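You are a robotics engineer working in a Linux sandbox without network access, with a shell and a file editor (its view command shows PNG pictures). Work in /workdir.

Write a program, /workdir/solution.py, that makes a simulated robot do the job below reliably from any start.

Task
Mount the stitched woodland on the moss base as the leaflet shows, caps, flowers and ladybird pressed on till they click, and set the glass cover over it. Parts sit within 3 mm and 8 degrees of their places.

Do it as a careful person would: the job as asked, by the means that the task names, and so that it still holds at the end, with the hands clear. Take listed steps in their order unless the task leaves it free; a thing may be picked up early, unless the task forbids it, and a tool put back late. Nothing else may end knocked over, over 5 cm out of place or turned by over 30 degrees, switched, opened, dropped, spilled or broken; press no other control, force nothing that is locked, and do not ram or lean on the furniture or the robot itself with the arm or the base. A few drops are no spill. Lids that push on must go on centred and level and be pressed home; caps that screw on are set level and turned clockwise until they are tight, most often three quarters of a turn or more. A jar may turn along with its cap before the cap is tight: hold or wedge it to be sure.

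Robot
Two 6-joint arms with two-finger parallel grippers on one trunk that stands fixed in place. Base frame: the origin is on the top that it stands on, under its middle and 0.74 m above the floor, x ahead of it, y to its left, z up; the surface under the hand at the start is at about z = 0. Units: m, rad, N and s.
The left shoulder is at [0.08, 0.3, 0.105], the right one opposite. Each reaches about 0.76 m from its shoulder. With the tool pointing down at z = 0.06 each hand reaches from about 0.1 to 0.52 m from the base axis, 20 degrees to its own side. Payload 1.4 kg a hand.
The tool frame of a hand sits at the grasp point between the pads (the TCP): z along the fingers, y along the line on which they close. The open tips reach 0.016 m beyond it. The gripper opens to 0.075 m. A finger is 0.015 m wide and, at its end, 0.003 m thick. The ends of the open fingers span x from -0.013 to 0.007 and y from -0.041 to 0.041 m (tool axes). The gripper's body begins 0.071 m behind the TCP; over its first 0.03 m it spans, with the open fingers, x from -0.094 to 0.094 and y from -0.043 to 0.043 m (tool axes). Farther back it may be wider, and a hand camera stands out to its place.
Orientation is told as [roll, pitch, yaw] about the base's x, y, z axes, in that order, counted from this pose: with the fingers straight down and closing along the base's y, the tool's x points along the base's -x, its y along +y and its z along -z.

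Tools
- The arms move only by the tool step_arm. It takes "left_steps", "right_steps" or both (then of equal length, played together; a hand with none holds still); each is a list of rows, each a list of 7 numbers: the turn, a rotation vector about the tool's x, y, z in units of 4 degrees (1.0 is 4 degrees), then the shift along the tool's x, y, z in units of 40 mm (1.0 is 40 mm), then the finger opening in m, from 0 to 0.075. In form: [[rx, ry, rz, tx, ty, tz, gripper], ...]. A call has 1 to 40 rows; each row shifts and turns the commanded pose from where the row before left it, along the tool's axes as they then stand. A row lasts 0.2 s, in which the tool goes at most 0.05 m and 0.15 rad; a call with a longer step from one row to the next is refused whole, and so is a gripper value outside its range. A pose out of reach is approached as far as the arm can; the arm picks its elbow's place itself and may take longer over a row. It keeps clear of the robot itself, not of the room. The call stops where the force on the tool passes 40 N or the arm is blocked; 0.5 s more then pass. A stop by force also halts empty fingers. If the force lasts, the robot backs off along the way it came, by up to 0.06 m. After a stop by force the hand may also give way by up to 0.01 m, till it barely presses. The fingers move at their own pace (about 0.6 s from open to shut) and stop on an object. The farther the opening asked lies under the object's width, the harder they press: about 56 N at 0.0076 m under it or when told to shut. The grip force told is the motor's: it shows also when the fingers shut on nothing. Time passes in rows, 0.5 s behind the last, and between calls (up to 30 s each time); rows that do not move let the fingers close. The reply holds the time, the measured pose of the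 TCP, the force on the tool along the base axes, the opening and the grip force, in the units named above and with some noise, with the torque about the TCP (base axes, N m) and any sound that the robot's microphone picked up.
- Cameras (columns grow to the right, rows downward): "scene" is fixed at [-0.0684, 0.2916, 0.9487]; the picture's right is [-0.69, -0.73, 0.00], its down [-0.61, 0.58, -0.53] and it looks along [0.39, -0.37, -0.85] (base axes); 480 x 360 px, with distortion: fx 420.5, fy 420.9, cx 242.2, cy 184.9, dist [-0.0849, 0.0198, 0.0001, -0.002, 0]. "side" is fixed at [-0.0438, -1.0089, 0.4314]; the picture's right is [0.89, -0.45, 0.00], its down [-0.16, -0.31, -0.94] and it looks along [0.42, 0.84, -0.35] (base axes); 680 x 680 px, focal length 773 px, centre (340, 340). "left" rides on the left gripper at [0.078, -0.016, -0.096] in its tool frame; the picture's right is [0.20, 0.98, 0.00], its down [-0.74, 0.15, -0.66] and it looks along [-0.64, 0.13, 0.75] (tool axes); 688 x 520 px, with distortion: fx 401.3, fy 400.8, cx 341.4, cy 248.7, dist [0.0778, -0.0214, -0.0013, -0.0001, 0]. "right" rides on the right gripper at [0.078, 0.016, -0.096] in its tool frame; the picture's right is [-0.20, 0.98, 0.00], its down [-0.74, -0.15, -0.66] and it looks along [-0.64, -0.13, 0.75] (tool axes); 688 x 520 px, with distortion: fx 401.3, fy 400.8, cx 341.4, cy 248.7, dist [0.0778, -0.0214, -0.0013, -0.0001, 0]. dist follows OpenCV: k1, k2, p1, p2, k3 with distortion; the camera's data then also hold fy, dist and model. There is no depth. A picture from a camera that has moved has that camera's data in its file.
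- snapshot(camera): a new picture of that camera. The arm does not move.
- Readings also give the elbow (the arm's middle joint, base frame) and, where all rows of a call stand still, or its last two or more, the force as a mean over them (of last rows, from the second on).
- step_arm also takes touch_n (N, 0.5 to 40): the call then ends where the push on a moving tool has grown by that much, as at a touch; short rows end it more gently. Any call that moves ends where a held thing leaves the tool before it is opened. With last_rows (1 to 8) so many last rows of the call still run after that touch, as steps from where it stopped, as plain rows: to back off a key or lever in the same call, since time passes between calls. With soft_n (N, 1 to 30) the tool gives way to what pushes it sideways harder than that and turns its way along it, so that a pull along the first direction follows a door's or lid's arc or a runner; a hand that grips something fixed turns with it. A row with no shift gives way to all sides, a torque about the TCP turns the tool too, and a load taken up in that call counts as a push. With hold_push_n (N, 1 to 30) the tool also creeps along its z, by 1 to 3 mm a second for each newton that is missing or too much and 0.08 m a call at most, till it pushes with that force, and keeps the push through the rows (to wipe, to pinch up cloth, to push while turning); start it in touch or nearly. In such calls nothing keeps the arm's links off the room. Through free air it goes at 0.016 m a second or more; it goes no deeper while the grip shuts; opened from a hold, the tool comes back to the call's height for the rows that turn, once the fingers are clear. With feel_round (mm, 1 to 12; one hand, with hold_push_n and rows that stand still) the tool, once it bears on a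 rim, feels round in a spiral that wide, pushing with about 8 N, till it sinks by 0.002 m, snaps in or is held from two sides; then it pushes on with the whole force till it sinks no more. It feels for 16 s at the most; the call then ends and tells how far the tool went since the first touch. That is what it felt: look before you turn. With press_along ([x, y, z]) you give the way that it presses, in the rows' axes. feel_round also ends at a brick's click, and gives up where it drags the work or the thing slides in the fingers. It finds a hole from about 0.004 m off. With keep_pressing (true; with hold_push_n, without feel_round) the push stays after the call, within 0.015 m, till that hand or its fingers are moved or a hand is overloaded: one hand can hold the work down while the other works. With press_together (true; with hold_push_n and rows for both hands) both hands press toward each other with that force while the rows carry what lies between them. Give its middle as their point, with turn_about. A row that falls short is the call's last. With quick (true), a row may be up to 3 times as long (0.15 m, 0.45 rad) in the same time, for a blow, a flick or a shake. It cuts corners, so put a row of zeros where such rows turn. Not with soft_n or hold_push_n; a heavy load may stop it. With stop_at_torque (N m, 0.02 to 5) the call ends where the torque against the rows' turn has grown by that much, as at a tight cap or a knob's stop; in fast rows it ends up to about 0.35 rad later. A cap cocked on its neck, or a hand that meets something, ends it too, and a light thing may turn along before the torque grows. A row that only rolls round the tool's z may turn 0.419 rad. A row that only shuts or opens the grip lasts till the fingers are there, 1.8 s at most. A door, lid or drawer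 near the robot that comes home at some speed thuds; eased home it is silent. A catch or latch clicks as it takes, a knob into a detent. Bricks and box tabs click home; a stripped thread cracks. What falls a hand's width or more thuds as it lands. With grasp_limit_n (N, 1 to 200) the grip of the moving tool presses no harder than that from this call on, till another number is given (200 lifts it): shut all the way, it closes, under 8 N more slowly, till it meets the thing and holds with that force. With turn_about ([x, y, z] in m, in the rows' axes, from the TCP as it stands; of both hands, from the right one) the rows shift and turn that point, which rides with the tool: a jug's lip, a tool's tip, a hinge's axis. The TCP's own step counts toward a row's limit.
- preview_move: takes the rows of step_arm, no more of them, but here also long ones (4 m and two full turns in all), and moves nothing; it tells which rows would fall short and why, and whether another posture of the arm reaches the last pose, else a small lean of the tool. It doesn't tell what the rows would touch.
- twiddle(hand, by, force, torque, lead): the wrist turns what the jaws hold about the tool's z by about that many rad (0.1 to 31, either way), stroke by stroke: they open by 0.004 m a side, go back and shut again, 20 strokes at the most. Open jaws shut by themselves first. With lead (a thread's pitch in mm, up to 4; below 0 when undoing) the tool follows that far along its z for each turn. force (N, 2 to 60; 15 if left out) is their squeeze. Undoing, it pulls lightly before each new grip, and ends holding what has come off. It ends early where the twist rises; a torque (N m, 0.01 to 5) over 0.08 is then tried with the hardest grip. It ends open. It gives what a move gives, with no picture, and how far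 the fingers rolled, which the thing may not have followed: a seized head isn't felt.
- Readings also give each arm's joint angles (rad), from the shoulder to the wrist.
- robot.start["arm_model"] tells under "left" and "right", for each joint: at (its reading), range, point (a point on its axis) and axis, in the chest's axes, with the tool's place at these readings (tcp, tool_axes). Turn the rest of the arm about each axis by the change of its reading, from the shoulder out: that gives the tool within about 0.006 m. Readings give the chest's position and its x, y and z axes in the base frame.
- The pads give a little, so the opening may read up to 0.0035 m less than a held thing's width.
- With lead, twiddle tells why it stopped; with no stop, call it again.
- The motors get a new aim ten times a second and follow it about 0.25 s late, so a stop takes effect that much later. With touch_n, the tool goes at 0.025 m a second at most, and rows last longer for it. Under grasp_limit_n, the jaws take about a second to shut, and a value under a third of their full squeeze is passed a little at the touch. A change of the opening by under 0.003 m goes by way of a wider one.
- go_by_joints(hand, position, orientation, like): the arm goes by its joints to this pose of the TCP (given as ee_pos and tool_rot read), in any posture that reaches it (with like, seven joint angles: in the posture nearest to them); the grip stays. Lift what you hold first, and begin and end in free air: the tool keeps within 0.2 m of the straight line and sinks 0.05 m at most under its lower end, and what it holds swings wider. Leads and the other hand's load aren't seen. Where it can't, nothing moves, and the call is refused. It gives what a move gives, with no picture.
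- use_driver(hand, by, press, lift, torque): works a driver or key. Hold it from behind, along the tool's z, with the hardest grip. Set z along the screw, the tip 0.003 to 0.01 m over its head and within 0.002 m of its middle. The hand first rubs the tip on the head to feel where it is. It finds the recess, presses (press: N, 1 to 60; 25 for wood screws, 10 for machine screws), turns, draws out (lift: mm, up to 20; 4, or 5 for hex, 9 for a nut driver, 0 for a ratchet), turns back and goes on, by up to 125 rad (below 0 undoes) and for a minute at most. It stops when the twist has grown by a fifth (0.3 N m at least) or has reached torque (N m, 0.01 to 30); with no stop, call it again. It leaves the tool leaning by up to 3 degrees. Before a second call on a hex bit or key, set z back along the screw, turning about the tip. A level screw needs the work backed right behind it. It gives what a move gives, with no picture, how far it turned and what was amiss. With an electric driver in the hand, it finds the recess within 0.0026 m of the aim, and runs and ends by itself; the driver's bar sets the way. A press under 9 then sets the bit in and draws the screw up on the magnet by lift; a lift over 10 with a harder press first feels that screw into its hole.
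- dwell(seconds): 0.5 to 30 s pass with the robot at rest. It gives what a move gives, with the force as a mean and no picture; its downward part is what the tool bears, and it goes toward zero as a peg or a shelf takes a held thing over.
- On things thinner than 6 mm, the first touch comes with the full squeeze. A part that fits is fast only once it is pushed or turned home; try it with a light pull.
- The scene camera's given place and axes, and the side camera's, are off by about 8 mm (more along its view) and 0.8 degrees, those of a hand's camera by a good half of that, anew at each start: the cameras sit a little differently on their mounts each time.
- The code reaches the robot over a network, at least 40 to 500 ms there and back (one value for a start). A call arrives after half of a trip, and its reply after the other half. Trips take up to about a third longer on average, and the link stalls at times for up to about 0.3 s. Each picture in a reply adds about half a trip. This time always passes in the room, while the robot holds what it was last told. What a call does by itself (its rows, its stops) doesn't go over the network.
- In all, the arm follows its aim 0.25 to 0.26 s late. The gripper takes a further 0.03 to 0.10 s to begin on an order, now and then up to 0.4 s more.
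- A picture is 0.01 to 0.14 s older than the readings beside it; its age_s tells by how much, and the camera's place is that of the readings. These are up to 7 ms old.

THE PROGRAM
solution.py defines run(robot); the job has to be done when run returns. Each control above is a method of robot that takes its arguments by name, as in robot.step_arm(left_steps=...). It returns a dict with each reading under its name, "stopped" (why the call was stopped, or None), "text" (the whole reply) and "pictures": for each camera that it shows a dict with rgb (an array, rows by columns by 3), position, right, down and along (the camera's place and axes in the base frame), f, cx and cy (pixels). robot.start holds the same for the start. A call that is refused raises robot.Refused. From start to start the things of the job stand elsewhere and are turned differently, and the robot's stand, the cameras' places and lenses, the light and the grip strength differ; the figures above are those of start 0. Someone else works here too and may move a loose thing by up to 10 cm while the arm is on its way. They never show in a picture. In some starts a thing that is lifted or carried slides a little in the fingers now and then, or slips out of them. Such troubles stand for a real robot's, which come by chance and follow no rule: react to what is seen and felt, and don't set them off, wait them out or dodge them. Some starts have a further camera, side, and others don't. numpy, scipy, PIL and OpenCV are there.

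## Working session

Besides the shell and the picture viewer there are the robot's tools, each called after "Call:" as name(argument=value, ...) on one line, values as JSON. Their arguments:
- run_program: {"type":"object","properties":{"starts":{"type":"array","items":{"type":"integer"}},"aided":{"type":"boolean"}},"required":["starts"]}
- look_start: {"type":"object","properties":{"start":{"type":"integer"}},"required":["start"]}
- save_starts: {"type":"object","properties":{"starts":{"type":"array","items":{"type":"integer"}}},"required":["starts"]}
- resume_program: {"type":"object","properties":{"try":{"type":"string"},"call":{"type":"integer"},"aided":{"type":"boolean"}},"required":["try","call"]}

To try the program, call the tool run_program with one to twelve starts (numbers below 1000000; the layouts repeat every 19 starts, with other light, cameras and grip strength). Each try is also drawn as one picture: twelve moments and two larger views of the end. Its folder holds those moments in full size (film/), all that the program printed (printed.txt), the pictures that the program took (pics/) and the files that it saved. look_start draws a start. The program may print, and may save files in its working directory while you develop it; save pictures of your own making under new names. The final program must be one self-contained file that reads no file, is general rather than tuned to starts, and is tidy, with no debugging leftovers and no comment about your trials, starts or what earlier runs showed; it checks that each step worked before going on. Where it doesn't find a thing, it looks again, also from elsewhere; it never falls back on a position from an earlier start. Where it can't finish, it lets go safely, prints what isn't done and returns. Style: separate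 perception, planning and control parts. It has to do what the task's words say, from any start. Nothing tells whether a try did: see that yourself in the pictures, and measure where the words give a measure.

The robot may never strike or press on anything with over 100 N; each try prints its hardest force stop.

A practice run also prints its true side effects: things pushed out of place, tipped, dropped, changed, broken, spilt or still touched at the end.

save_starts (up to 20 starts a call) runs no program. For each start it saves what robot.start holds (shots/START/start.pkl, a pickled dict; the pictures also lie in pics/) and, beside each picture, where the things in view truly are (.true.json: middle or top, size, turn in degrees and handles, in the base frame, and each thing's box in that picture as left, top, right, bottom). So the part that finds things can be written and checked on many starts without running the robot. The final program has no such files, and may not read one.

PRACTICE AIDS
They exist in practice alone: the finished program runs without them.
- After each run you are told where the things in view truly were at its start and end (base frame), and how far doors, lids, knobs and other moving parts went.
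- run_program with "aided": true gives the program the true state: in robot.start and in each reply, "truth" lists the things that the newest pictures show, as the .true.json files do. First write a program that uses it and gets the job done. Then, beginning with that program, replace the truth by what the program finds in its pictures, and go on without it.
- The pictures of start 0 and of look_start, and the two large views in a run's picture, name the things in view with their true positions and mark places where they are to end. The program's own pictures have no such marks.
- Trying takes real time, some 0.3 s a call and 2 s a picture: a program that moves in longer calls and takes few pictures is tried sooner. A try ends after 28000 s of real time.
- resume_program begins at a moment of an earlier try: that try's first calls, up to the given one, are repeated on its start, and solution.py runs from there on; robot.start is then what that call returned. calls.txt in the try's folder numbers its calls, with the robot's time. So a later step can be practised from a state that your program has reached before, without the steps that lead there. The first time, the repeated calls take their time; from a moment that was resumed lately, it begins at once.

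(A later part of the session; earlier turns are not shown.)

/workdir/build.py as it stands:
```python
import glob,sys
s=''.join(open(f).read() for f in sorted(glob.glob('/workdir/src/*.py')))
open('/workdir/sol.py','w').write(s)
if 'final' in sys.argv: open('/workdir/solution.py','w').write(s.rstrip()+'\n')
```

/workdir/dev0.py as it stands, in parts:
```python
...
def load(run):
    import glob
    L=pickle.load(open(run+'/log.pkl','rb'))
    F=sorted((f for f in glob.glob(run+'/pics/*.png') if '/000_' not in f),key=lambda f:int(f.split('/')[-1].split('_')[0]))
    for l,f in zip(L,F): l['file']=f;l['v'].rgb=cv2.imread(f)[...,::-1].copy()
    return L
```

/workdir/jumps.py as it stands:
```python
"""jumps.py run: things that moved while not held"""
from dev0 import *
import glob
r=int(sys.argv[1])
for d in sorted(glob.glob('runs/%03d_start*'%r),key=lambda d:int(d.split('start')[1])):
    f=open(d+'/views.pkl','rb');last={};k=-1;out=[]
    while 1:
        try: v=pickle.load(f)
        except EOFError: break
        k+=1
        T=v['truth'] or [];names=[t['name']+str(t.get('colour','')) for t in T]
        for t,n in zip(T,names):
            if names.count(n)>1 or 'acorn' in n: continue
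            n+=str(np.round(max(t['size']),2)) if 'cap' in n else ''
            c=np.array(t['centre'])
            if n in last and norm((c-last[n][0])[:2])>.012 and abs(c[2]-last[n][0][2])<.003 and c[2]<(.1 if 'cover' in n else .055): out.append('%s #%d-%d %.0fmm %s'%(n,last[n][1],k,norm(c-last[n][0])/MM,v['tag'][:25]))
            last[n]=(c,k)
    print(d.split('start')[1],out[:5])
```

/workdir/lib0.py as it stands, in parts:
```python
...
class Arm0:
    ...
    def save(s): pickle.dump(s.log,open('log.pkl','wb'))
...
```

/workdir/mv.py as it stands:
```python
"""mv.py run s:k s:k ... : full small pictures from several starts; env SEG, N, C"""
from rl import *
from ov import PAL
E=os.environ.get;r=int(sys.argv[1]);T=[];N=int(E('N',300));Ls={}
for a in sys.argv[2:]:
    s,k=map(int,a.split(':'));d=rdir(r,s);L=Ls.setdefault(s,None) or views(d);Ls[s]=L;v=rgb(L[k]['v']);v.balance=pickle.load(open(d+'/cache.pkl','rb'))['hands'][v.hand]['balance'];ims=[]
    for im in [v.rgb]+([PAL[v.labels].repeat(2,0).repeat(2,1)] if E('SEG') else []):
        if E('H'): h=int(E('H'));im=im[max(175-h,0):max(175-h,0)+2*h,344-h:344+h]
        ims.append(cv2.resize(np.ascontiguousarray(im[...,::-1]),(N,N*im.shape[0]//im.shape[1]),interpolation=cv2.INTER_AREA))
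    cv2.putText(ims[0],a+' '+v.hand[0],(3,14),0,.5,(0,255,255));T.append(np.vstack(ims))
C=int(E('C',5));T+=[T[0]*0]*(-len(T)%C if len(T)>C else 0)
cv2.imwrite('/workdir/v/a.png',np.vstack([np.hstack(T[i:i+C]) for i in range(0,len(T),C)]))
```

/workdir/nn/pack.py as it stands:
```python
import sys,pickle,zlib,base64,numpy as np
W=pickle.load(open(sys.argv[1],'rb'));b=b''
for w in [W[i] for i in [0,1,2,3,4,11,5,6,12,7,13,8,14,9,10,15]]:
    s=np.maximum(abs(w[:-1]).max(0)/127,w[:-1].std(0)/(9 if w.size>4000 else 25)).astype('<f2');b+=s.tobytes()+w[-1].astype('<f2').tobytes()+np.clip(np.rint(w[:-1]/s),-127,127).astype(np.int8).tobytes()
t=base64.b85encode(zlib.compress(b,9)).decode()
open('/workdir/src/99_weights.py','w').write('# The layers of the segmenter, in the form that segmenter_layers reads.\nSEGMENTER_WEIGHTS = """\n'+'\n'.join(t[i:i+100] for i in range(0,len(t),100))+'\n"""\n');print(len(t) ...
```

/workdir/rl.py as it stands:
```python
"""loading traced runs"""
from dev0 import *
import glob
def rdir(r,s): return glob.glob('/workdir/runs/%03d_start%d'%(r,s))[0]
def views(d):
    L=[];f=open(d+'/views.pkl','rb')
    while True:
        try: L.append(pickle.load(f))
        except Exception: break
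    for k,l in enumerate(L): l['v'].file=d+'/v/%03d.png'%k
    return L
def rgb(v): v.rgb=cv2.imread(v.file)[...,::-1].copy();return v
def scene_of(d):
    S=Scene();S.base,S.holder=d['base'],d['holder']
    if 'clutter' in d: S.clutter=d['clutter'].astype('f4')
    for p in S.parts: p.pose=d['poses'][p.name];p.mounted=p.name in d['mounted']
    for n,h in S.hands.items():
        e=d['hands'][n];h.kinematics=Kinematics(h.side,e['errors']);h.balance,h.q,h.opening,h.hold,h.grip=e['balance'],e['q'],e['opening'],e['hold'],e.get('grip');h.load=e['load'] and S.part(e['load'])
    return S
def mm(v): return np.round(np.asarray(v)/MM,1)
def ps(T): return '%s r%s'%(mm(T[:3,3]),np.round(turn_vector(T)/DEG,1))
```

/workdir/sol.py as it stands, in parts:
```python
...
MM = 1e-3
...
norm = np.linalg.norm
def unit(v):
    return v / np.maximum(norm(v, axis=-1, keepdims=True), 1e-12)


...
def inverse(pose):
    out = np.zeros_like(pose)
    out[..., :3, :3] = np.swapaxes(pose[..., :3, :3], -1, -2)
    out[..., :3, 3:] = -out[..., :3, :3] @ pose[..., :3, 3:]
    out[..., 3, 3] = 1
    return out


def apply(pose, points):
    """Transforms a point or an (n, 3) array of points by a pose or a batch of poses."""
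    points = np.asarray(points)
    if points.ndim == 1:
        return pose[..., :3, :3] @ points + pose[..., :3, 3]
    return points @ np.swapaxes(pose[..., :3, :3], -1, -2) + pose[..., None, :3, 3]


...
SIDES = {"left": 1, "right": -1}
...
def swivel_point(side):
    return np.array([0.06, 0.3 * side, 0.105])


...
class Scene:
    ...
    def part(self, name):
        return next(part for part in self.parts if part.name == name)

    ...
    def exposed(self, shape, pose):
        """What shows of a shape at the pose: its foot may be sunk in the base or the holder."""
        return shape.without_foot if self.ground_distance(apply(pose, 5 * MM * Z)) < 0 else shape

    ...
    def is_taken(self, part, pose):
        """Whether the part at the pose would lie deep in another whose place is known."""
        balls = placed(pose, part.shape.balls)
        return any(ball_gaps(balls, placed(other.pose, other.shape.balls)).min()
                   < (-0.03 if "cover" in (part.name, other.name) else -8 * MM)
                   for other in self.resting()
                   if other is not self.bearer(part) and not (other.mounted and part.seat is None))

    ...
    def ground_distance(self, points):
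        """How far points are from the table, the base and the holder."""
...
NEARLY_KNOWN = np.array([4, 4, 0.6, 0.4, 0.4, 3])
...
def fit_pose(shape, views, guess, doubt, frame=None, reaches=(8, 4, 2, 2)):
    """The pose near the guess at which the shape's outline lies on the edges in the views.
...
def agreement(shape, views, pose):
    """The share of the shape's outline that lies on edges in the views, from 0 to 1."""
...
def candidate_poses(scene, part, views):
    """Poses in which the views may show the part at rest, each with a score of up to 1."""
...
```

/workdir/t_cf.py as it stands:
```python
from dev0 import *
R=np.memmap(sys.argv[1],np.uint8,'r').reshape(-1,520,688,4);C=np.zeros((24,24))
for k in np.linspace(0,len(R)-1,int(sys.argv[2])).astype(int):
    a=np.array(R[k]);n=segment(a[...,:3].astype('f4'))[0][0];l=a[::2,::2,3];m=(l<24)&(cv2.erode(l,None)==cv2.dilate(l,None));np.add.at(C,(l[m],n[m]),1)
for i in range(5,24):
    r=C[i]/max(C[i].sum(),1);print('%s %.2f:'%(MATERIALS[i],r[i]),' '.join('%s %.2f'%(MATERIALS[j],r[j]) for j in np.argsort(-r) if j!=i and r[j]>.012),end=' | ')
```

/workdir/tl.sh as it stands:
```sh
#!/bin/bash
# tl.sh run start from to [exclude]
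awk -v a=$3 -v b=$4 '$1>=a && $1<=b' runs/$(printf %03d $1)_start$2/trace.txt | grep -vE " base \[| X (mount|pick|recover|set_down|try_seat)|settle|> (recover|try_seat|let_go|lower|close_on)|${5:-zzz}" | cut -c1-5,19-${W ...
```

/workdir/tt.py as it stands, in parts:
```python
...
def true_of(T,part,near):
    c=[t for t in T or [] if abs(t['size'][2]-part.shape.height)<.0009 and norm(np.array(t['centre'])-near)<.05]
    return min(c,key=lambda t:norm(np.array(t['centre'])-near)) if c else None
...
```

```bash
cd /workdir && cat cc.py | cut -c1-300; python3 - <<'E'
import re,glob,pickle
for d in sorted(glob.glob('runs/01[89]_start*')):
    L=open(d+'/trace.txt').read().splitlines();C={c[0]:c for c in pickle.load(open(d+'/end.pkl','rb'))['calls']} if 0 else None
    for i,l in enumerate(L):
        if 'X close_on' in l:
            j=max(k for k in range(i) if '> close_on' in L[k]);m=max(k for k in range(i) if '> pick' in L[k] or '> hand_over' in L[k]);v=max(k for k in range(i) if 'look ' in L[k])
            print(d[5:],L[j].split()[0],L[v].split()[-1],L[j].split('close_on')[1],L[m].split('>')[1][:6],[x.split('miss')[1][:20] for x in L[j:i] if 'settle' in x],[x.split()[0] for x in L[j:i] if 'settle' in x])
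E
```

```text
"""cc.py run start from to: raw calls"""
from rl import *
r,s,a,b=map(int,sys.argv[1:5])
for n,k,A,R in pickle.load(open(rdir(r,s)+'/end.pkl','rb'))['calls']:
    if a<=n<=b:
        h=A.get('hand') or list(A)[0].split('_')[0];rows=A.get(h+'_steps',[[0]*7]);print(n,h[0],len(rows),'g%.0f'%(rows[-1][6]/MM),mm(R[h+'_ee_pos']),'F',R[h+'_contact_force'],'w%.1f'%(R[h+'_width']/MM),R.get('heard') or '',(R['stopped'] or '')[:0])
018_start0 192 #44  ('left', 'snail', '13/25/-10')  pick  [' [0.9 1.  0. ]'] ['193']
018_start11 150 #36  ('left', 'tall fern', '14/4/-140')  pick  [' [ 0.5 -0.7 -0.3]'] ['150']
018_start15 314 #82  ('left', 'yellow cap', '34/7/30')  pick  [' [ 0.1 -0.2 -1.2]'] ['315']
018_start18 194 #49  ('left', 'tall fern', '20/17/60')  pick  [' [-1.  -0.3  0.8]'] ['196']
018_start2 345 #109  ('left', 'short fern', '14/2/100')  pick  [' [ 0.1 -0.8  1.8]'] ['349']
018_start9 174 #43  ('right', 'tall fern', '5/48/-10')  hand_ [' [  0.6 -17.6  -0.5]'] ['180']
018_start9 191 #45  ('right', 'tall fern', '5/48/-10')  hand_ [' [  0.5 -18.   -1.3]'] ['197']
018_start9 208 #47  ('right', 'tall fern', '5/48/-10')  hand_ [' [ -2.  -11.5  -4. ]'] ['214']
019_start26 321 #106  ('right', 'short fern', '5/4/-160')  hand_ [' [-0.6 -0.4  0.1]'] ['321']
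019_start26 332 #108  ('right', 'short fern', '5/4/-160')  hand_ [' [-0.4 -0.  -1.1]'] ['332']
019_start26 344 #110  ('right', 'short fern', '5/4/-160')  hand_ [' [-0.   0.2 -0.1]'] ['345']
019_start30 181 #66  ('left', 'short stalk', '13/29/-10')  pick  [' [ 0.7 -0.3  0.4]'] ['181']
019_start30 319 #110  ('left', 'tall stalk', '13/71/-30')  pick  [' [-0.2  0.   1.2]'] ['321']
019_start31 281 #86  ('left', 'snail', '13/25/-20')  pick  [' [3.4 1.6 3.2]'] ['287']
019_start31 317 #95  ('left', 'snail', '19/28/-100')  pick  [' [-1.1 -0.4 -0.7]'] ['320']
019_start34 409 #126  ('right', 'short fern', '5/49/-60')  hand_ [' [-1.6  0.2 -2.2]'] ['415']
019_start37 253 #82  ('right', 'tall fern', '5/4/180')  hand_ [' [-0.2 -0.5 -0.6]'] ['253']
019_start37 264 #84  ('right', 'tall fern', '5/4/180')  hand_ [' [1.2 0.7 0.1]'] ['264']
```

```bash
cd /workdir && for a in "26 322 322" "26 333 333" "26 346 346" "37 254 254" "37 265 265" "34 416 416" "30 182 182" "30 322 322" "31 288 288" "31 321 321"; do python3 cc.py 19 $a; done; W=150 ./tl.sh 19 26 306 324 "look|travel"; N=260 H=130 C=5 python3 mv.py 19 26:105 26:106 37:81 37:82 34:125 34:126 30:66 30:110 31:86 31:95
```

```text
322 r 1 g0 [379.4  31.6 321.9] F [-2.2, -4.2, -2.1] w11.8  
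333 r 1 g0 [431.7   7.5 263. ] F [-2.5, -1.7, -1.9] w11.5  
346 r 1 g0 [316.4  80.3 166.4] F [-0.1, -0.8, 1.1] w11.5  
254 r 1 g0 [259.8  60.3 193. ] F [-1.8, -4.9, 0.3] w10.9  
265 r 1 g0 [204.3  18.2 149.6] F [-0.4, -2.2, -0.6] w11.5  
416 r 1 g0 [326.3 -22.8 197.7] F [-0.7, 0.1, -0.1] w0.0  
182 l 1 g0 [479.9 528.4  51.2] F [0.3, -0.4, 1.7] w0.0  
322 l 1 g0 [416.7 679.2 103. ] F [-0.9, -1.1, -0.2] w4.0  
288 l 1 g0 [549.2 611.   47. ] F [0.0, 0.3, 1.1] w0.0  
321 l 1 g0 [519.5 617.7  47.2] F [-3.0, -1.7, 0.2] w0.0  
 309 confirm short fern 0.80 [-1. 1.4 -0. ] r[-0.2 0.1 -0.5]
 310 glide miss [-1.3 0.5 8.3] F[-2. 0.3 13.1] w38.9 
 311 reach_round d [-0.4 0.9 1.8] 0.72
 312 = F[-2.5 1.1 13.2] w31.2
 313 glide miss [0.9 0.1 -0.6] F[0. -0.6 -2.2] w31.2 
 314 measure_load 0.65/0.65 hold [-0.2 0.3 0.3] r[-0.3 -2.7 -0.9] T tilt 94
 314 plan short fern cost 11.0 left 29/37/-87 takers
 314 > hand_over left
 320 measure_load 0.72/0.72 hold [-0.8 0.3 0.3] r[-1.1 -1.4 -0.9] T tilt 75
 321 glide miss [-0.6 -0.4 0.1] F[-3.2 -2.8 -1.6] w20.6 
 324 glide miss [1.7 -0.4 0.5] F[2.4 2. 2.4] w23.5 
 324 X close_on Lost the right hand did not get hold of the short fern
 324 X hand_over Lost the right hand did not get hold of the short fern
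 324 PRINT Setback: the right hand did not get hold of the short fern.
```

View /workdir/v/a.png

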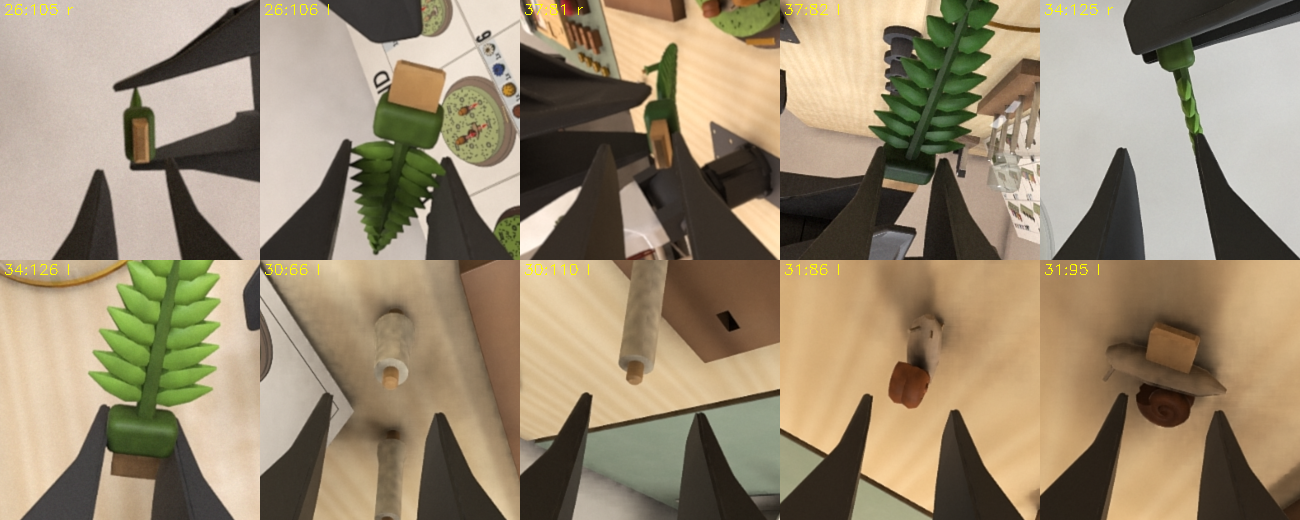

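```bash
cd /workdir && cat rl.py tt.py | cut -c1-260; cat > t_cal.py <<'E'
"""t_cal.py run: survey errors against truth"""
from rl import *
from tt import *
import glob
r=int(sys.argv[1])
for d in sorted(glob.glob('runs/%03d_start*'%r)):
    if not os.path.exists(d+'/cache.pkl'): continue
    c=pickle.load(open(d+'/cache.pkl','rb'));S=scene_of(c);T=pickle.load(open(d+'/views.pkl','rb'))['truth'];L=views(d)
    E=[]
    for p in S.parts:
        if p.pose is None: continue
        for l in L[:36]:
            t=l['truth'] and true_of(l['truth'],p,p.middle)
            if t and norm(p.middle-t['centre'])<.04: E.append(np.r_[t['centre'],p.middle-t['centre']]);break
    E=np.array(E);A=np.c_[np.ones(len(E)),E[:,0]-.3,E[:,1]-E[:,1].mean()];co=np.linalg.lstsq(A,E[:,3:],rcond=None)[0]
    print(d[-2:],'mean',mm(co[0]),'d/dx',mm(co[1]),'d/dy',mm(co[2]),'res',mm((E[:,3:]-A@co).std(0)),'zmax',mm(abs(E[:,5]).max()),[abs(h['errors']).max().round(1).item() for h in c['hands'].values()],[int(abs(h['errors']).argmax()) for h in c['hands'].values()])
E
timeout 200 python3 t_cal.py 19; W=150 ./tl.sh 19 30 178 184 "look|X "; W=150 ./tl.sh 19 30 316 323 "look|X "; W=150 ./tl.sh 19 31 276 289 "look|X "
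```

```text
"""loading traced runs"""
from dev0 import *
import glob
def rdir(r,s): return glob.glob('/workdir/runs/%03d_start%d'%(r,s))[0]
def views(d):
    L=[];f=open(d+'/views.pkl','rb')
    while True:
        try: L.append(pickle.load(f))
        except Exception: break
    for k,l in enumerate(L): l['v'].file=d+'/v/%03d.png'%k
    return L
def rgb(v): v.rgb=cv2.imread(v.file)[...,::-1].copy();return v
def scene_of(d):
    S=Scene();S.base,S.holder=d['base'],d['holder']
    if 'clutter' in d: S.clutter=d['clutter'].astype('f4')
    for p in S.parts: p.pose=d['poses'][p.name];p.mounted=p.name in d['mounted']
    for n,h in S.hands.items():
        e=d['hands'][n];h.kinematics=Kinematics(h.side,e['errors']);h.balance,h.q,h.opening,h.hold,h.grip=e['balance'],e['q'],e['opening'],e['hold'],e.get('grip');h.load=e['load'] and S.part(e['load'])
    return S
def mm(v): return np.round(np.asarray(v)/MM,1)
def ps(T): return '%s r%s'%(mm(T[:3,3]),np.round(turn_vector(T)/DEG,1))
"""trace lines between two views, with the truth of the load relative to its seat"""
from rl import *
def true_of(T,part,near):
    c=[t for t in T or [] if abs(t['size'][2]-part.shape.height)<.0009 and norm(np.array(t['centre'])-near)<.05]
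    return min(c,key=lambda t:norm(np.array(t['centre'])-near)) if c else None
def true_base(T):
    for b in T or []:
        if b['name']=='moss base': return shift([*b['centre'][:2],.034])@turn_z((b['yaw']-.4)*DEG)
if __name__=='__main__':
  r,s,a,b=map(int,sys.argv[1:5]);d=rdir(r,s);L=views(d);on=False;K={p.name:p for p in make_kit()};t=None
  for line in open(d+'/trace.txt'):
    m=re.search(r'look \w+ #(\d+)',line)
    if m:
        k=int(m.group(1));on=a<=k<b;l=L[k];st=l['state'];ld=st['hands'][l['v'].hand]['load']
        if on and ld:
            p=K[ld];t=true_of(l['truth'],p,l['v'].eye+.14*l['v'].rays([[340,150]])[0]);B=true_base(l['truth'])
        continue
    if on and 'anchored' not in line and 'travel' not in line:
        x=''
        if 'measure offset' in line and t and B is not None:
            S=scene_of(st);x=' TRUE mid %s tilt %d'%(mm(apply(inverse(S.seat(S.part(p.name)))@S.base@inverse(B),np.array(t['centre']))-p.shape.middle).round(),t['tilt'])
        print(line[:5]+line[18:150].strip()+x)
19 mean [-0.5 -1.  -0.7] d/dx [-0.5  6.5  3. ] d/dy [-5.5 -2.7 -0.9] res [0.3 0.4 0.4] zmax 1.6 [1.9, 2.4] [19, 6]
20 mean [-0.1  0.2 -0.9] d/dx [ -1.3 -16.2   3.8] d/dy [16.  -2.8  1.1] res [0.6 0.5 0.9] zmax 3.4 [2.5, 1.8] [5, 16]
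21 mean [12.2 11.  -0.3] d/dx [ 0.1 33.1  2.6] d/dy [-36.1  -0.6   3.7] res [0.5 0.5 0.9] zmax 3.1 [2.7, 3.7] [0, 3]
22 mean [-3.7  7.8 -0.1] d/dx [-0.4 23.8 -1. ] d/dy [-24.5  -0.7   1. ] res [0.3 0.5 0.7] zmax 1.3 [2.2, 1.6] [17, 12]
26 mean [-1.4 -0.7 -0.9] d/dx [0.5 7.9 3.6] d/dy [-7.9 -1.2 -2. ] res [0.4 0.6 0.7] zmax 2.4 [2.2, 1.8] [4, 6]
30 mean [-0.3 -2.5 -0.9] d/dx [ -3.5 -10.1   1.8] d/dy [ 6.  -2.9 -4.3] res [0.6 1.2 1.1] zmax 4.2 [3.7, 2.4] [9, 19]
31 mean [-6.5  1.3 -1.6] d/dx [-4.  12.5 -7.5] d/dy [-8.1 -2.8 -3.4] res [0.7 0.4 1. ] zmax 5.8 [2.4, 2.0] [9, 16]
34 mean [-7.2 -7.  -0.6] d/dx [ -2.3 -20.3   8.5] d/dy [21.5 -2.4 -1.9] res [0.5 0.6 1.3] zmax 4.1 [2.5, 2.5] [6, 3]
35 mean [ 5.8 -1.1 -0.1] d/dx [ -2.5 -12.    1.3] d/dy [12.8 -2.3  1.9] res [0.5 0.5 0.6] zmax 1.7 [2.0, 3.0] [19, 7]
36 mean [-7.6 -1.2 -0.4] d/dx [-1.1  2.6 -1.3] d/dy [-4.  -1.1 -1.4] res [0.5 0.7 0.9] zmax 2.3 [2.1, 1.5] [12, 14]
37 mean [ 6.  -3.4 -1.7] d/dx [-4.8 -0.2 -2.8] d/dy [ 5.2 -5.9 -2. ] res [0.7 0.8 1.3] zmax 4.2 [1.5, 2.8] [20, 20]
 179 travel left [0.5 0.9 0.68 1.39 0.12 -0.47] miss [1.9 -3.4 2.5]
 180 confirm short stalk 0.56 [-1.2 -6.3 -0.8] r[0.7 -0. 0.5]
 181 glide miss [0.7 -0.3 0.4] F[-0.7 -0.9 1.7] w31.2 
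 181 reach_round d [0. 0. 0.] 0.56
 184 glide miss [-0.4 1.5 -0.9] F[-0.2 1.1 -1.9] w24.8 
 184 PRINT Setback: the left hand did not get hold of the short stalk.
 184 > seek ['short stalk']
 316 confirm medium stalk 0.75 [1. -0.5 -1.7] r[0.5 -0.7 0.9]
 316 plan tall stalk cost 2.1 left 13/71/-30 pick 
 316 > pick ('left', 'tall stalk', '[421.7 686.1 5.6] r[-0.2 0.1 13.6]')
 317 travel left [0.82 0.63 1.03 0.94 0.02 0.03] miss [-1.7 0.6 1.3]
 318 confirm tall stalk 0.55 [-1.9 -5.8 -0.6] r[0.1 0.1 0.6]
 319 glide miss [-1.5 0.9 0.8] F[-5. -5. -1.5] w31.2 
 319 reach_round d [0. 0. 0.] 0.55
 276 glide miss [0.8 0.4 -1.9] F[-0.5 0.8 -2.6] w34.9 
 276 seated True outer acorn 0.71 [0. -0. 0.] r[0. 0. 0.] T [0.5 -1. -0. ] tilt 0
 277 glance_at_base 
 277 > check_seated 
 277 seated True outer acorn 0.84 [-0.1 0.1 0.8] r[0.1 -0.1 0. ] T [0.5 -1. -0. ] tilt 0
 277 plan snail cost 6.0 left 13/25/-20 pick 
 277 > pick ('left', 'snail', '[548. 615.4 -4.3] r[-0.1 0.1 -74.2]')
 279 travel left [0.57 0.87 0.87 0.91 0.22 -1.17] miss [1.2 -4.1 -0.2]
 280 confirm snail 0.49 [0.5 -5.1 -0.4] r[0. 0. 3.1]
 281 glide miss [2.8 -1.7 3.5] F[-7.3 -4.7 0.8] w26.2 
 281 reach_round d [0. 0. 0.] 0.49
```

```bash
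cd /workdir && timeout 100 python3 jumps.py 19 2>&1 | cut -c1-200 | head -40; awk '$1>=484 && $1<=520' runs/019_start31/trace.txt | grep -v "travel\|look" | cut -c1-150 | head; SEG=1 N=330 C=4 python3 mv.py 19 31:137 31:138 31:139 31:140
```

```text
19 ['glass cover #15-16 74mm /survey']
20 []
21 []
22 ['moss base #39-40 63mm /pick']
26 ['stitched snail #58-59 84mm /clear_way/slide/seek']
30 ['moss base #86-87 36mm /mount/try_seat', 'stitched snail #86-87 38mm /mount/try_seat', 'moss base #158-159 49mm /mount/try_seat', 'stitched snail #158-159 57mm /mount/try_seat', 'tall fern #305-30
31 ['stitched snail #90-91 60mm /clear_way/slide/seek', 'tall toadstool stalk #90-91 23mm /clear_way/slide/seek']
34 ['moss base #98-99 213mm /clear_way/slide', 'stitched snail #98-99 243mm /clear_way/slide', 'short toadstool stalk #98-99 218mm /clear_way/slide', 'tall flower stem #98-99 114mm /clear_way/slide', 
35 ['tall fern #149-150 35mm /clear_way/slide/seek']
36 ['moss base #40-41 61mm /pick']
37 []
 484  989.5    94   confirm tall stalk 0.31 [-0.  0. -0.] r[0. 0. 0.]
 484  989.5    94   X pick Lost the tall stalk is not where it was
 484  989.5    94  PRINT Setback: the tall stalk is not where it was.
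 484  989.5    94  > recover the tall stalk is not where it was
 484  989.5    94   > seek ['tall stalk']
 513 1055.7   100    = [('tall stalk', None)]
 513 1055.7   100  PRINT Setback: the tall stalk has not been found.
 513 1055.7   100  > recover the tall stalk has not been found
 513 1055.7   100   > seek ['tall stalk']
```

View /workdir/v/a.png

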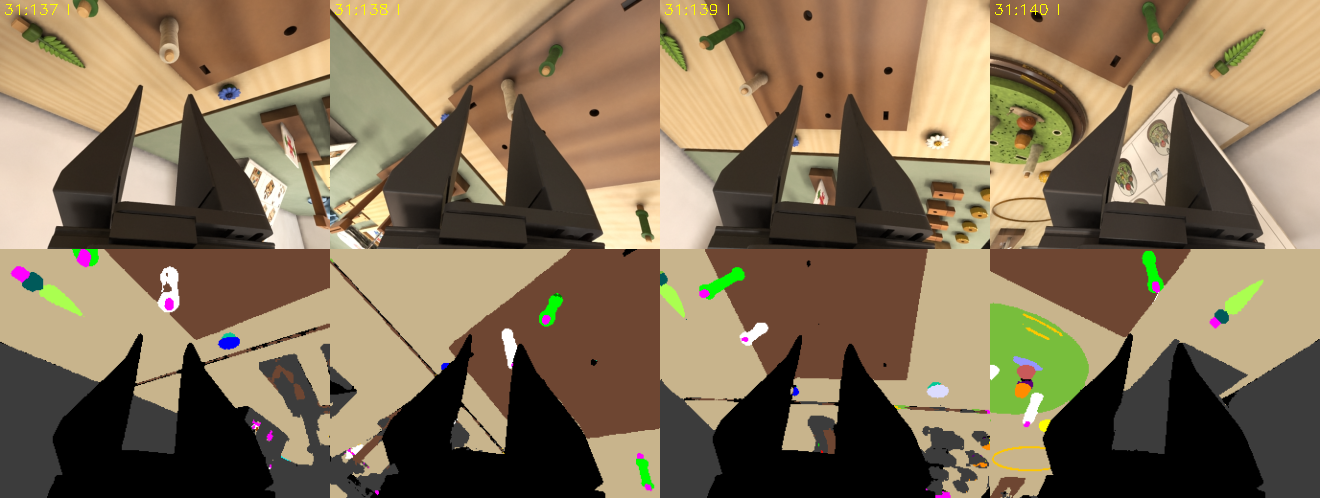

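```bash
cd /workdir && cat > t_sk.py <<'E'
"""t_sk.py run start from to part: replay a search"""
from rl import *
r,s,a,b=map(int,sys.argv[1:5]);d=rdir(r,s);L=views(d);S=scene_of(L[a]['state']);S.clutter=scene_of(pickle.load(open(d+'/cache.pkl','rb'))).clutter
p=S.part(sys.argv[5].replace('_',' '));V=[rgb(l['v']) for l in L[a:b+1]];p.pose=None
print('holder',ps(S.holder))
for sc,pose in sorted(candidate_poses(S,p,V),key=lambda c:-c[0])[:4]:
    print('%.2f'%sc,ps(pose),S.is_taken(p,pose),[round(agreement(S.exposed(p.shape,pose),[v],pose).item(),2) for v in V],mm(S.ground_distance(apply(pose,p.shape.corners)).min()))
E
timeout 200 python3 t_sk.py 19 31 138 151 tall_stalk; timeout 200 python3 t_sk.py 19 31 138 140 tall_stalk;  W=150 ./tl.sh 19 31 294 306 "look|X |cost inf"; grep -n "HOLDER_\|PEG_LENGTH =" src/30_kit.py | head -3; sed -n '/^class Shape/,/^def /p' src/30_kit.py
```

```text
holder [327.8 556.    0. ] r[0.  0.  0.6]
0.45 [374.8 253.3  20.7] r[-0.1  0.4  7.1] True [0.0, 0.0, 0.51, 0.0, 0.0, 0.24, 0.0, 0.0, 0.0, 0.0, 0.0, 0.48, 0.0, 0.0] -13.4
0.17 [374.1 271.6  38.6] r[88.3  2.   1.9] True [0.0, 0.0, 0.5, 0.0, 0.0, 0.11, 0.0, 0.0, 0.0, 0.0, 0.0, 0.09, 0.0, 0.0] -3.5
0.13 [ 394.  -614.4   15.1] r[ 97.6 -20.6 -18. ] False [0.0, 0.0, 0.0, 0.0, 0.0, 0.0, 0.0, 0.0, 0.0, 0.0, 0.0, 0.0, 0.0, 0.41] -4.0
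0.13 [ 398.7 -605.5   -0.1] r[0.1 0.1 5. ] False [0.0, 0.0, 0.0, 0.0, 0.0, 0.0, 0.0, 0.0, 0.0, 0.0, 0.0, 0.0, 0.0, 0.38] -0.2
holder [327.8 556.    0. ] r[0.  0.  0.6]
0.25 [374.8 253.5  20.7] r[-0.   0.4 -3. ] True [0.0, 0.0, 0.5] -13.3
0.17 [407.7 584.6   7.1] r[-0.1 -0.1 17.2] False [0.19, 0.26, 0.0] -10.9
0.16 [374.2 270.8  32.2] r[-0.   0.1 -2.3] False [0.0, 0.0, 0.41] -1.8
0.14 [373.6 264.   42.3] r[89.8  2.7  3.1] True [0.0, 0.0, 0.39] -0.2
 295 travel left [0.98 0.88 1. 0.84 -0.82 -1.46] miss [1.8 -1.9 1.9]
 296 = [('snail', '[557.1 622.9 -2.6] r[-87.1 7.4 -16.3]')]
 296 seated False snail 0.64 [-157.7 -346.3 -38.5] r[0.9 -118.5 124.8] T tilt 90
 296 > clear_way 
 296 > slide ('snail', 'left', array([-73. , -44.4]))
 299 travel left [0.48 1.04 0.71 0.66 0.19 1. ] miss [-2. 3.2 1.1]
 300 confirm snail 0.52 [0.4 -1. -0.1] r[0. 0.1 0.1]
 301 glide miss [0.2 0.1 0.8] F[0.8 1. 2.1] w0.0 
 302 glide miss [11.9 8.9 15.4] F[6.2 5.2 1.5] w0.0 
 303 glide miss [0.1 0.2 -0. ] F[-0.4 -0.3 -3.4] w0.0 
 303 > seek ['snail']
 304 travel left [0.5 0.48 1.38 0.89 0.12 1.56] miss [0.9 -2.5 -4.2]
 306 travel left [0.16 0.45 1.53 0.65 0.45 1.61] miss [-1.4 2.1 3. ]
6:BASE_HEIGHT, PLINTH_HEIGHT, HOLDER_HEIGHT = 0.034, 0.018, 0.018
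12:HOLDER_SIZE = np.array([0.226, 0.270])
13:PEG_LENGTH = 12 * MM
class Shape:
    """A stack of convex pieces (material, corners); its frame is at its foot, with z up."""
    kind: str
    pieces: list

    @cached_property
    def corners(self):
        return np.vstack([corners for _, corners in self.pieces])

    @cached_property
    def height(self):
        return self.corners[:, 2].max()

    @property
    def middle(self):
        return Z * self.height / 2

    @property
    def has_peg(self):
        return self.pieces[0][0] == MATERIAL["wood"]

    @property
    def is_round(self):
        return self.kind not in ("fern", "snail")

    @property
    def snaps_on(self):
        return self.kind in ("cap", "flower", "ladybird")

    @property
    def entry(self):
        """How far above its seat the shape begins to engage."""
        return PEG_LENGTH if self.has_peg else MM * {"ladybird": 4, "cover": 16}.get(self.kind, 7)

    @property
    def lift(self):
        """The step up from its seat to where the shape is clear."""
        return Z * (0.145 if self.kind == "cover" else 0.026 if self.has_peg else 0.018)

    @property
    def roughness(self):
        """How far the true outline strays from the modelled one."""
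        return MM * {"fern": 3, "knob": 3, "flower": 2, "snail": 2}.get(self.kind, 1.3)

    @property
    def weight(self):
        """In N, as far as the arms feel it."""
        return 4.2 if self.kind == "cover" else 0.0

    @cached_property
    def without_foot(self):
        """What shows of the shape when its peg is in a socket or its rim is round the moss."""
        if self.kind == "cover":
            return Shape("knob", self.pieces[1:])
        return Shape(self.kind, self.pieces[self.has_peg:])

    @cached_property
    def rests(self):
        """The ways in which the shape can rest on level ground, the upright one first."""
        tilts = {"fern": [0, 93], "snail": [0, 90, -90], "acorn": [0, 92], "stalk": [0, 93],
                 "stem": [0, 90], "cover": [0], "flower": [0, 66, 170]}.get(self.kind, [0, 90, 180])
        turns = turn_x(np.array(tilts) * DEG)
        return shift(-Z * apply(turns, self.corners)[..., 2:].min(1)) @ turns

    def spins(self, loose=False):
        """The turns about its own axis that leave the shape as it is.

        With loose, also those that closing fingers undo.
        """
        if self.is_round:
            return turn_z(np.arange(24) * np.pi / 12)
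        slack = np.array([0, -7, 7, -14, 14] if loose else [0]) * DEG
        return turn_z(np.r_[slack, slack + np.pi] if self.kind == "fern" else slack)

    def nearest_alike(self, seat, pose):
        """Of the poses in which the shape looks as it does at the seat, the nearest to the pose."""
        if self.is_round:
            upright = turn_onto(pose[:3, 2], seat[:3, 2]) @ pose
            return seat @ turn_z(heading(inverse(seat) @ upright))
        return max(seat @ self.spins(), key=lambda alike: alike[:3, 0] @ pose[:3, 0])

    @cached_property
    def hulls(self):
        return [ConvexHull(corners) for _, corners in self.pieces]

    @cached_property
    def skin(self):
        """Points all over the surface."""
        faces = np.vstack([hull.points[hull.simplices] for hull in self.hulls])
        return np.linspace(faces, np.roll(faces, 1, 1), 12).reshape(-1, 3)

    def gaps(self, balls):
        """How far at least each ball, given in the shape's frame, is from the shape."""
        return np.min([(balls[:, :3] @ hull.equations[:, :3].T + hull.equations[:, 3]).max(1)
                       for hull in self.hulls], 0) - balls[:, 3]

    @cached_property
    def balls(self):
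        """A few balls that together fill the shape and stand out from it only a little."""
        balls = []
        for (_, corners), hull in zip(self.pieces, self.hulls):
            pitch = max(1.5 * MM, (hull.volume / 900) ** (1 / 3))
            axes = [np.linspace(low, high, 2 * int((high - low) / pitch / 2) + 3)
                    for low, high in zip(corners.min(0), corners.max(0))]
            points = np.vstack([np.stack(np.meshgrid(*axes), -1).reshape(-1, 3), corners])
            depth = -(points @ hull.equations[:, :3].T + hull.equations[:, 3]).max(1)
            points, radii = points[depth > -1e-6], depth[depth > -1e-6] + 0.6 * pitch
            covers = cdist(points, points) < radii[:, None] + 0.6 * pitch
            while covers.size:
                best = covers.sum(1).argmax()
                balls.append([*points[best], radii[best]])
                covers = covers[:, ~covers[best]]
        return np.array(balls)


ROUND_PEG = lathe("wood", (3, 0), (4, 1), (4, 12))
FLAT_PEG = block("wood", (6.2, 1.8, 0), (7, 2.5, 0.8), (7, 2.5, 12))


def stud(height):
```

```bash
cd /workdir && cat > t_z.py <<'E'
"""height error of the hand (believed base z / touch) against reach"""
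from rl import *
rows=[]
for d in sorted(glob.glob('runs/01[6-9]_start*')):
    if not os.path.exists(d+'/views.pkl'): continue
    L=views(d)
    for a,b in zip(L,L[1:]):
        if 'try_seat' in a['tag'] and a['state']['base'] is not None and not np.allclose(a['state']['base'],b['state']['base']):
            S=scene_of(b['state']);h=scene_of(a['state']).hands[a['v'].hand];p=apply(h.tool,PADS)
            rows.append((int(d[5:8]),int(d.split('start')[1]),h.side,norm((p-swivel_point(h.side))[:2]),(apply(inverse(S.base),p)[2]+BASE_HEIGHT-p[2])/MM,*h.q))
R=np.array(rows);np.save('tmp/z.npy',R)
for lo in np.arange(.15,.65,.05):
    k=(R[:,3]>=lo)&(R[:,3]<lo+.05)
    if k.any(): print('%.2f n%d mean %.1f sd %.1f min %.1f max %.1f'%(lo,k.sum(),R[k,4].mean(),R[k,4].std(),R[k,4].min(),R[k,4].max()))
rows=[]
for d in sorted(glob.glob('runs/01[6-9]_start*')):
    if not os.path.exists(d+'/trace.txt'): continue
    T=open(d+'/trace.txt').read().splitlines()
    for i,l in enumerate(T):
        m=re.search(r"> pick \('(\w+)', '(.*?)', '\[(.*?)\]",l)
        if m and 'cover' not in l:
            p=np.array(m.group(3).split(),float)*MM;o=(p-swivel_point(SIDES[m.group(1)]))[:2]
            for x in T[i:i+12]:
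                c=re.search(r'confirm %s (\S+) \[(.*?)\]'%m.group(2),x)
                if c and float(c.group(1))>.35: e=np.array(c.group(2).split(),float);rows.append((int(d[5:8]),int(d.split('start')[1]),norm(o),e[:2]@unit(o),np.cross(np.r_[unit(o),0],e)[2],e[2]));break
R=np.array(rows)
for lo in np.arange(.05,.75,.1):
    k=(R[:,2]>=lo)&(R[:,2]<lo+.1)
    if k.any(): print('%.2f n%d'%(lo,k.sum()),R[k,3:].mean(0).round(1),R[k,3:].std(0).round(1),abs(R[k,3:]).max(0).round(1))
E
timeout 500 python3 t_z.py
```

```text
0.15 n20 mean -0.4 sd 1.5 min -3.7 max 2.3
0.20 n165 mean 0.7 sd 1.1 min -3.1 max 3.1
0.25 n337 mean 0.6 sd 1.2 min -3.9 max 7.2
0.30 n297 mean 0.8 sd 1.3 min -2.1 max 5.5
0.35 n287 mean 0.0 sd 1.5 min -2.6 max 7.6
0.40 n177 mean -0.5 sd 1.4 min -3.7 max 4.5
0.45 n155 mean 0.1 sd 1.8 min -4.2 max 4.1
0.50 n99 mean 0.5 sd 1.9 min -4.3 max 4.9
0.55 n3 mean 0.6 sd 0.4 min 0.1 max 1.1
0.60 n11 mean 0.9 sd 1.5 min -3.6 max 2.0
0.05 n52 [-0.5 -0.1  0. ] [1.4 1.  0.5] [3.3 2.1 1.7]
0.15 n76 [ 0.3  0.4 -0.1] [1.6 0.9 0.5] [7.5 2.  2.1]
0.25 n115 [ 0.6  0.2 -0.2] [2.  1.4 0.5] [6.4 5.4 2.4]
0.35 n171 [ 0.5 -0.1 -0.2] [1.6 1.4 0.6] [8.  8.  2.2]
0.45 n109 [-0.5 -0.2 -0.3] [2.1 1.4 0.7] [8.2 4.9 2.9]
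0.55 n15 [-0.3  0.3 -0.5] [2.8 2.  1.1] [5.5 4.6 2.1]
0.65 n2 [-3.4 -1.7 -1.6] [0.9 0.3 1. ] [4.4 2.  2.5]
```

```bash
cd /workdir && python3 nn/pack.py nn/w7.pkl && python3 build.py && timeout 250 python3 t_cf.py nn/real6.u8 80 2>&1 | tail -12 | cut -c1-160; cat > t_fz.py <<'E'
"""single-view height from scale at picks, against touch where there was one; and two views"""
from rl import *
r=int(sys.argv[1]);rows=[]
for s in map(int,sys.argv[2:]):
    d=rdir(r,s);L=views(d);T=open(d+'/trace.txt').read()
    for m in re.finditer(r'look (\w+) #(\d+)\n.*confirm (.*?) [01]\.\d\d.*\n.*glide miss',T):
        k=int(m.group(2));l=L[k]
        if 'pick' not in l['tag']: continue
        S=scene_of(l['state']);p=S.part(m.group(3));v=rgb(l['v']);sh=S.exposed(p.shape,p.pose)
        a=fit_pose(sh,[v],p.pose,NEARLY_KNOWN);b=fit_pose(sh,[v],a,np.array([6,6,6,.4,.4,3]),reaches=(4,3,2,2))
        out='%d:%d %-12s r%.2f one %5.1f %.2f>%.2f'%(s,k,p.name,norm((p.middle-swivel_point(SIDES[v.hand]))[:2]),(b-p.pose)[2,3]/MM,agreement(sh,[v],a),agreement(sh,[v],b))
        n=L[k+1]
        if 'pick' in n['tag'] and n['state']['hands'][v.hand]['load'] is None and n['v'].hand==v.hand:
            w=rgb(n['v']);c=fit_pose(sh,[v,w],b,np.array([6,6,6,.4,.4,3]));t=(n['state']['poses'][p.name]-p.pose)[2,3]/MM;e=fit_pose(sh,[w],c,np.array([6,6,6,.4,.4,3]))
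            out+=' two %5.1f %.2f near %5.1f touch %5.1f'%((c-p.pose)[2,3]/MM,agreement(sh,[v,w],c),(e-p.pose)[2,3]/MM,t);print(out)
        elif abs((b-p.pose)[2,3])>5*MM: print(out)
        rows.append((p.shape.kind,(b-p.pose)[2,3]/MM))
for k in sorted({r[0] for r in rows}): x=np.array([r[1] for r in rows if r[0]==k]);print(k,len(x),x.mean().round(1),x.std().round(1),end='; ')
E
timeout 300 python3 t_fz.py 19 30 31 20 21 26 34 37
```

```text
144109
knob 0.91: other 0.09 | brass 0.96: red 0.01 | wood 0.98:  | stalk 1.00:  | stem 0.95: collar 0.02 | collar 0.87: base 0.05 light frond 0.03 dark frond 0.02 ste
30:46 inner acorn  r0.39 one  -5.9 0.71>0.77
30:60 snail        r0.45 one  -6.0 0.66>0.72
30:66 short stalk  r0.48 one  -5.5 0.71>0.77
30:79 short stalk  r0.51 one  -0.4 0.32>0.33 two  -3.1 0.30 near  -4.1 touch  -2.6
30:110 tall stalk   r0.53 one  -8.4 0.54>0.91
30:132 short stalk  r0.29 one  -0.9 0.69>0.69 two  -0.4 0.61 near  -2.9 touch  -0.9
30:178 tall stalk   r0.45 one  -7.8 0.47>0.51 two -10.4 0.49 near -11.5 touch   0.6
30:278 short fern   r0.41 one  -0.3 0.84>0.84 two  -0.4 0.83 near  -0.4 touch  -2.1
31:69 outer acorn  r0.47 one  -6.0 0.78>0.88 two  -6.3 0.64 near  -8.3 touch  -2.7
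31:73 outer acorn  r0.35 one  -3.5 0.73>0.76 two  -2.9 0.81 near  -2.6 touch  -1.5
31:94 snail        r0.55 one  -2.4 0.73>0.74 two  -2.0 0.59 near  -0.9 touch   4.6
31:99 snail        r0.56 one  -4.7 0.59>0.71 two  -3.1 0.54 near  -2.4 touch  -0.6
31:109 snail        r0.35 one  -2.2 0.72>0.73 two  -2.8 0.72 near  -2.7 touch  -2.4
31:312 tall fern    r0.19 one   1.2 0.81>0.81 two   1.3 0.79 near   0.0 touch   0.4
31:327 short fern   r0.54 one  -3.3 0.89>0.90 two  -5.2 0.89 near  -6.2 touch  -2.3
31:357 yellow cap   r0.41 one  -3.8 0.81>0.87 two  -2.9 0.87 near  -2.6 touch  -1.7
31:363 white flower r0.43 one  -3.1 0.79>0.82 two  -3.7 0.82 near  -3.9 touch  -3.7
31:370 brown cap    r0.33 one  -1.3 0.89>0.89 two  -1.8 0.92 near  -2.1 touch  -0.2
31:376 blue flower  r0.55 one  -3.0 0.79>0.80 two  -4.2 0.79 near  -5.1 touch  -3.5
20:42 outer acorn  r0.34 one  -3.0 0.67>0.72 two  -3.3 0.52 near  -3.3 touch  -1.2
20:55 short stalk  r0.47 one  -1.0 0.64>0.63 two  -6.4 0.51 near  -6.6 touch   0.5
20:82 tall fern    r0.44 one  -8.7 0.83>0.87
20:88 short fern   r0.42 one   1.3 0.80>0.80 two   1.5 0.78 near   0.7 touch   2.3
20:118 yellow cap   r0.27 one  -0.9 0.89>0.89 two  -1.1 0.90 near  -1.2 touch   0.5
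20:124 white flower r0.32 one   0.7 0.78>0.78 two  -0.6 0.79 near  -1.0 touch  -0.6
20:130 brown cap    r0.54 one   2.1 0.89>0.90 two   2.2 0.74 near   2.3 touch   3.2
20:140 blue flower  r0.40 one  -1.5 0.79>0.79 two  -2.1 0.83 near  -2.5 touch   0.9
20:146 red cap      r0.16 one   0.3 0.92>0.92 two   0.5 0.88 near   0.3 touch   1.3
20:152 ladybird     r0.43 one   0.4 0.88>0.88 two   0.6 0.48 near   0.2 touch   2.7
21:77 tall fern    r0.53 one   2.2 0.75>0.76 two   1.7 0.77 near   0.3 touch   0.6
21:91 short fern   r0.48 one   0.6 0.69>0.68 two  -3.9 0.60 near  -2.9 touch   1.8
21:118 yellow cap   r0.42 one  -2.5 0.86>0.86 two  -2.0 0.80 near  -2.4 touch  -0.0
21:124 white flower r0.12 one  -0.8 0.79>0.79 two  -0.1 0.82 near   0.6 touch   0.8
21:131 brown cap    r0.28 one  -1.5 0.89>0.89 two  -2.1 0.75 near  -2.2 touch   0.2
21:137 blue flower  r0.31 one  -0.7 0.75>0.74 two  -0.0 0.78 near  -0.2 touch   1.2
21:143 red cap      r0.50 one   0.6 0.91>0.91 two   0.1 0.84 near  -0.1 touch   2.1
21:150 ladybird     r0.44 one  -0.3 0.88>0.88 two  -1.3 0.91 near  -1.6 touch   0.5
26:47 outer acorn  r0.09 one   1.0 0.88>0.88 two   0.7 0.87 near   0.5 touch   1.6
26:62 snail        r0.17 one   1.5 0.73>0.72 two   0.4 0.76 near   0.2 touch   0.5
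26:91 tall fern    r0.51 one   3.6 0.79>0.82 two   3.8 0.77 near   3.4 touch   4.0
26:102 short fern   r0.14 one   1.0 0.73>0.73 two  -0.4 0.74 near  -3.6 touch   1.6
26:124 short fern   r0.29 one   1.5 0.74>0.73 two   5.7 0.73 near   7.3 touch   1.2
26:137 yellow cap   r0.13 one  -1.2 0.88>0.89 two  -1.2 0.85 near  -1.0 touch   0.9
26:143 white flower r0.08 one   1.9 0.82>0.83 two   0.9 0.85 near  -0.3 touch   2.4
26:149 brown cap    r0.39 one  -2.9 0.87>0.89 two  -2.6 0.88 near  -2.2 touch  -0.7
26:155 blue flower  r0.53 one  -5.2 0.80>0.83 two  -4.5 0.85 near  -4.2 touch  -3.1
26:161 red cap      r0.15 one  -0.7 0.89>0.91 two  -0.7 0.88 near  -0.9 touch   0.8
26:167 ladybird     r0.53 one  -4.7 0.82>0.88 two  -6.4 0.86 near  -6.0 touch  -5.9
34:84 tall fern    r0.50 one  -3.9 0.79>0.83 two  -5.2 0.83 near  -5.8 touch  -3.4
34:103 short fern   r0.57 one   5.8 0.77>0.79 two   5.5 0.62 near   7.0 touch   4.4
34:146 short fern   r0.51 one   7.3 0.69>0.78 two   6.9 0.78 near   6.4 touch   0.7
34:157 yellow cap   r0.23 one   2.3 0.88>0.89 two   2.6 0.90 near   2.6 touch   5.5
34:167 white flower r0.50 one   2.0 0.75>0.75 two   1.7 0.81 near   1.3 touch  -0.1
34:173 brown cap    r0.41 one  -3.4 0.85>0.90 two  -3.3 0.91 near  -3.2 touch  -1.4
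34:179 blue flower  r0.30 one   0.1 0.79>0.79 two  -0.2 0.81 near  -2.4 touch   1.0
34:189 red cap      r0.30 one  -0.8 0.90>0.91 two  -0.8 0.92 near  -0.6 touch   0.6
34:195 ladybird     r0.42 one  -3.5 0.87>0.88 two  -4.3 0.92 near  -5.0 touch  -2.2
37:45 outer acorn  r0.55 one  -2.5 0.89>0.91 two  -1.7 0.47 near   4.4 touch  -0.0
37:78 tall fern    r0.26 one  -0.2 0.84>0.85 two  -0.3 0.81 near   0.2 touch   6.5
37:97 short fern   r0.55 one  -1.1 0.82>0.84 two  -2.9 0.83 near  -3.4 touch  -2.0
37:144 yellow cap   r0.14 one   0.3 0.88>0.88 two  -0.4 0.90 near  -1.0 touch   1.4
37:150 white flower r0.32 one  -1.5 0.84>0.84 two  -2.0 0.85 near  -1.4 touch  -0.4
37:156 brown cap    r0.24 one  -2.0 0.89>0.90 two  -2.0 0.91 near  -2.1 touch   0.1
37:162 blue flower  r0.50 one  -2.5 0.77>0.80 two  -4.2 0.84 near  -4.6 touch  -2.4
37:168 red cap      r0.28 one   0.7 0.89>0.89 two   0.6 0.85 near   0.4 touch   2.2
37:174 ladybird     r0.45 one  -2.6 0.87>0.88 two  -3.5 0.89 near  -4.6 touch  -1.4
acorn 16 -2.9 1.8; cap 17 -0.9 1.7; fern 16 0.1 3.9; flower 12 -1.1 2.0; ladybird 5 -2.1 1.9; snail 11 -2.7 2.3; stalk 31 -1.4 2.6; stem 14 -0.8 1.4; 
```

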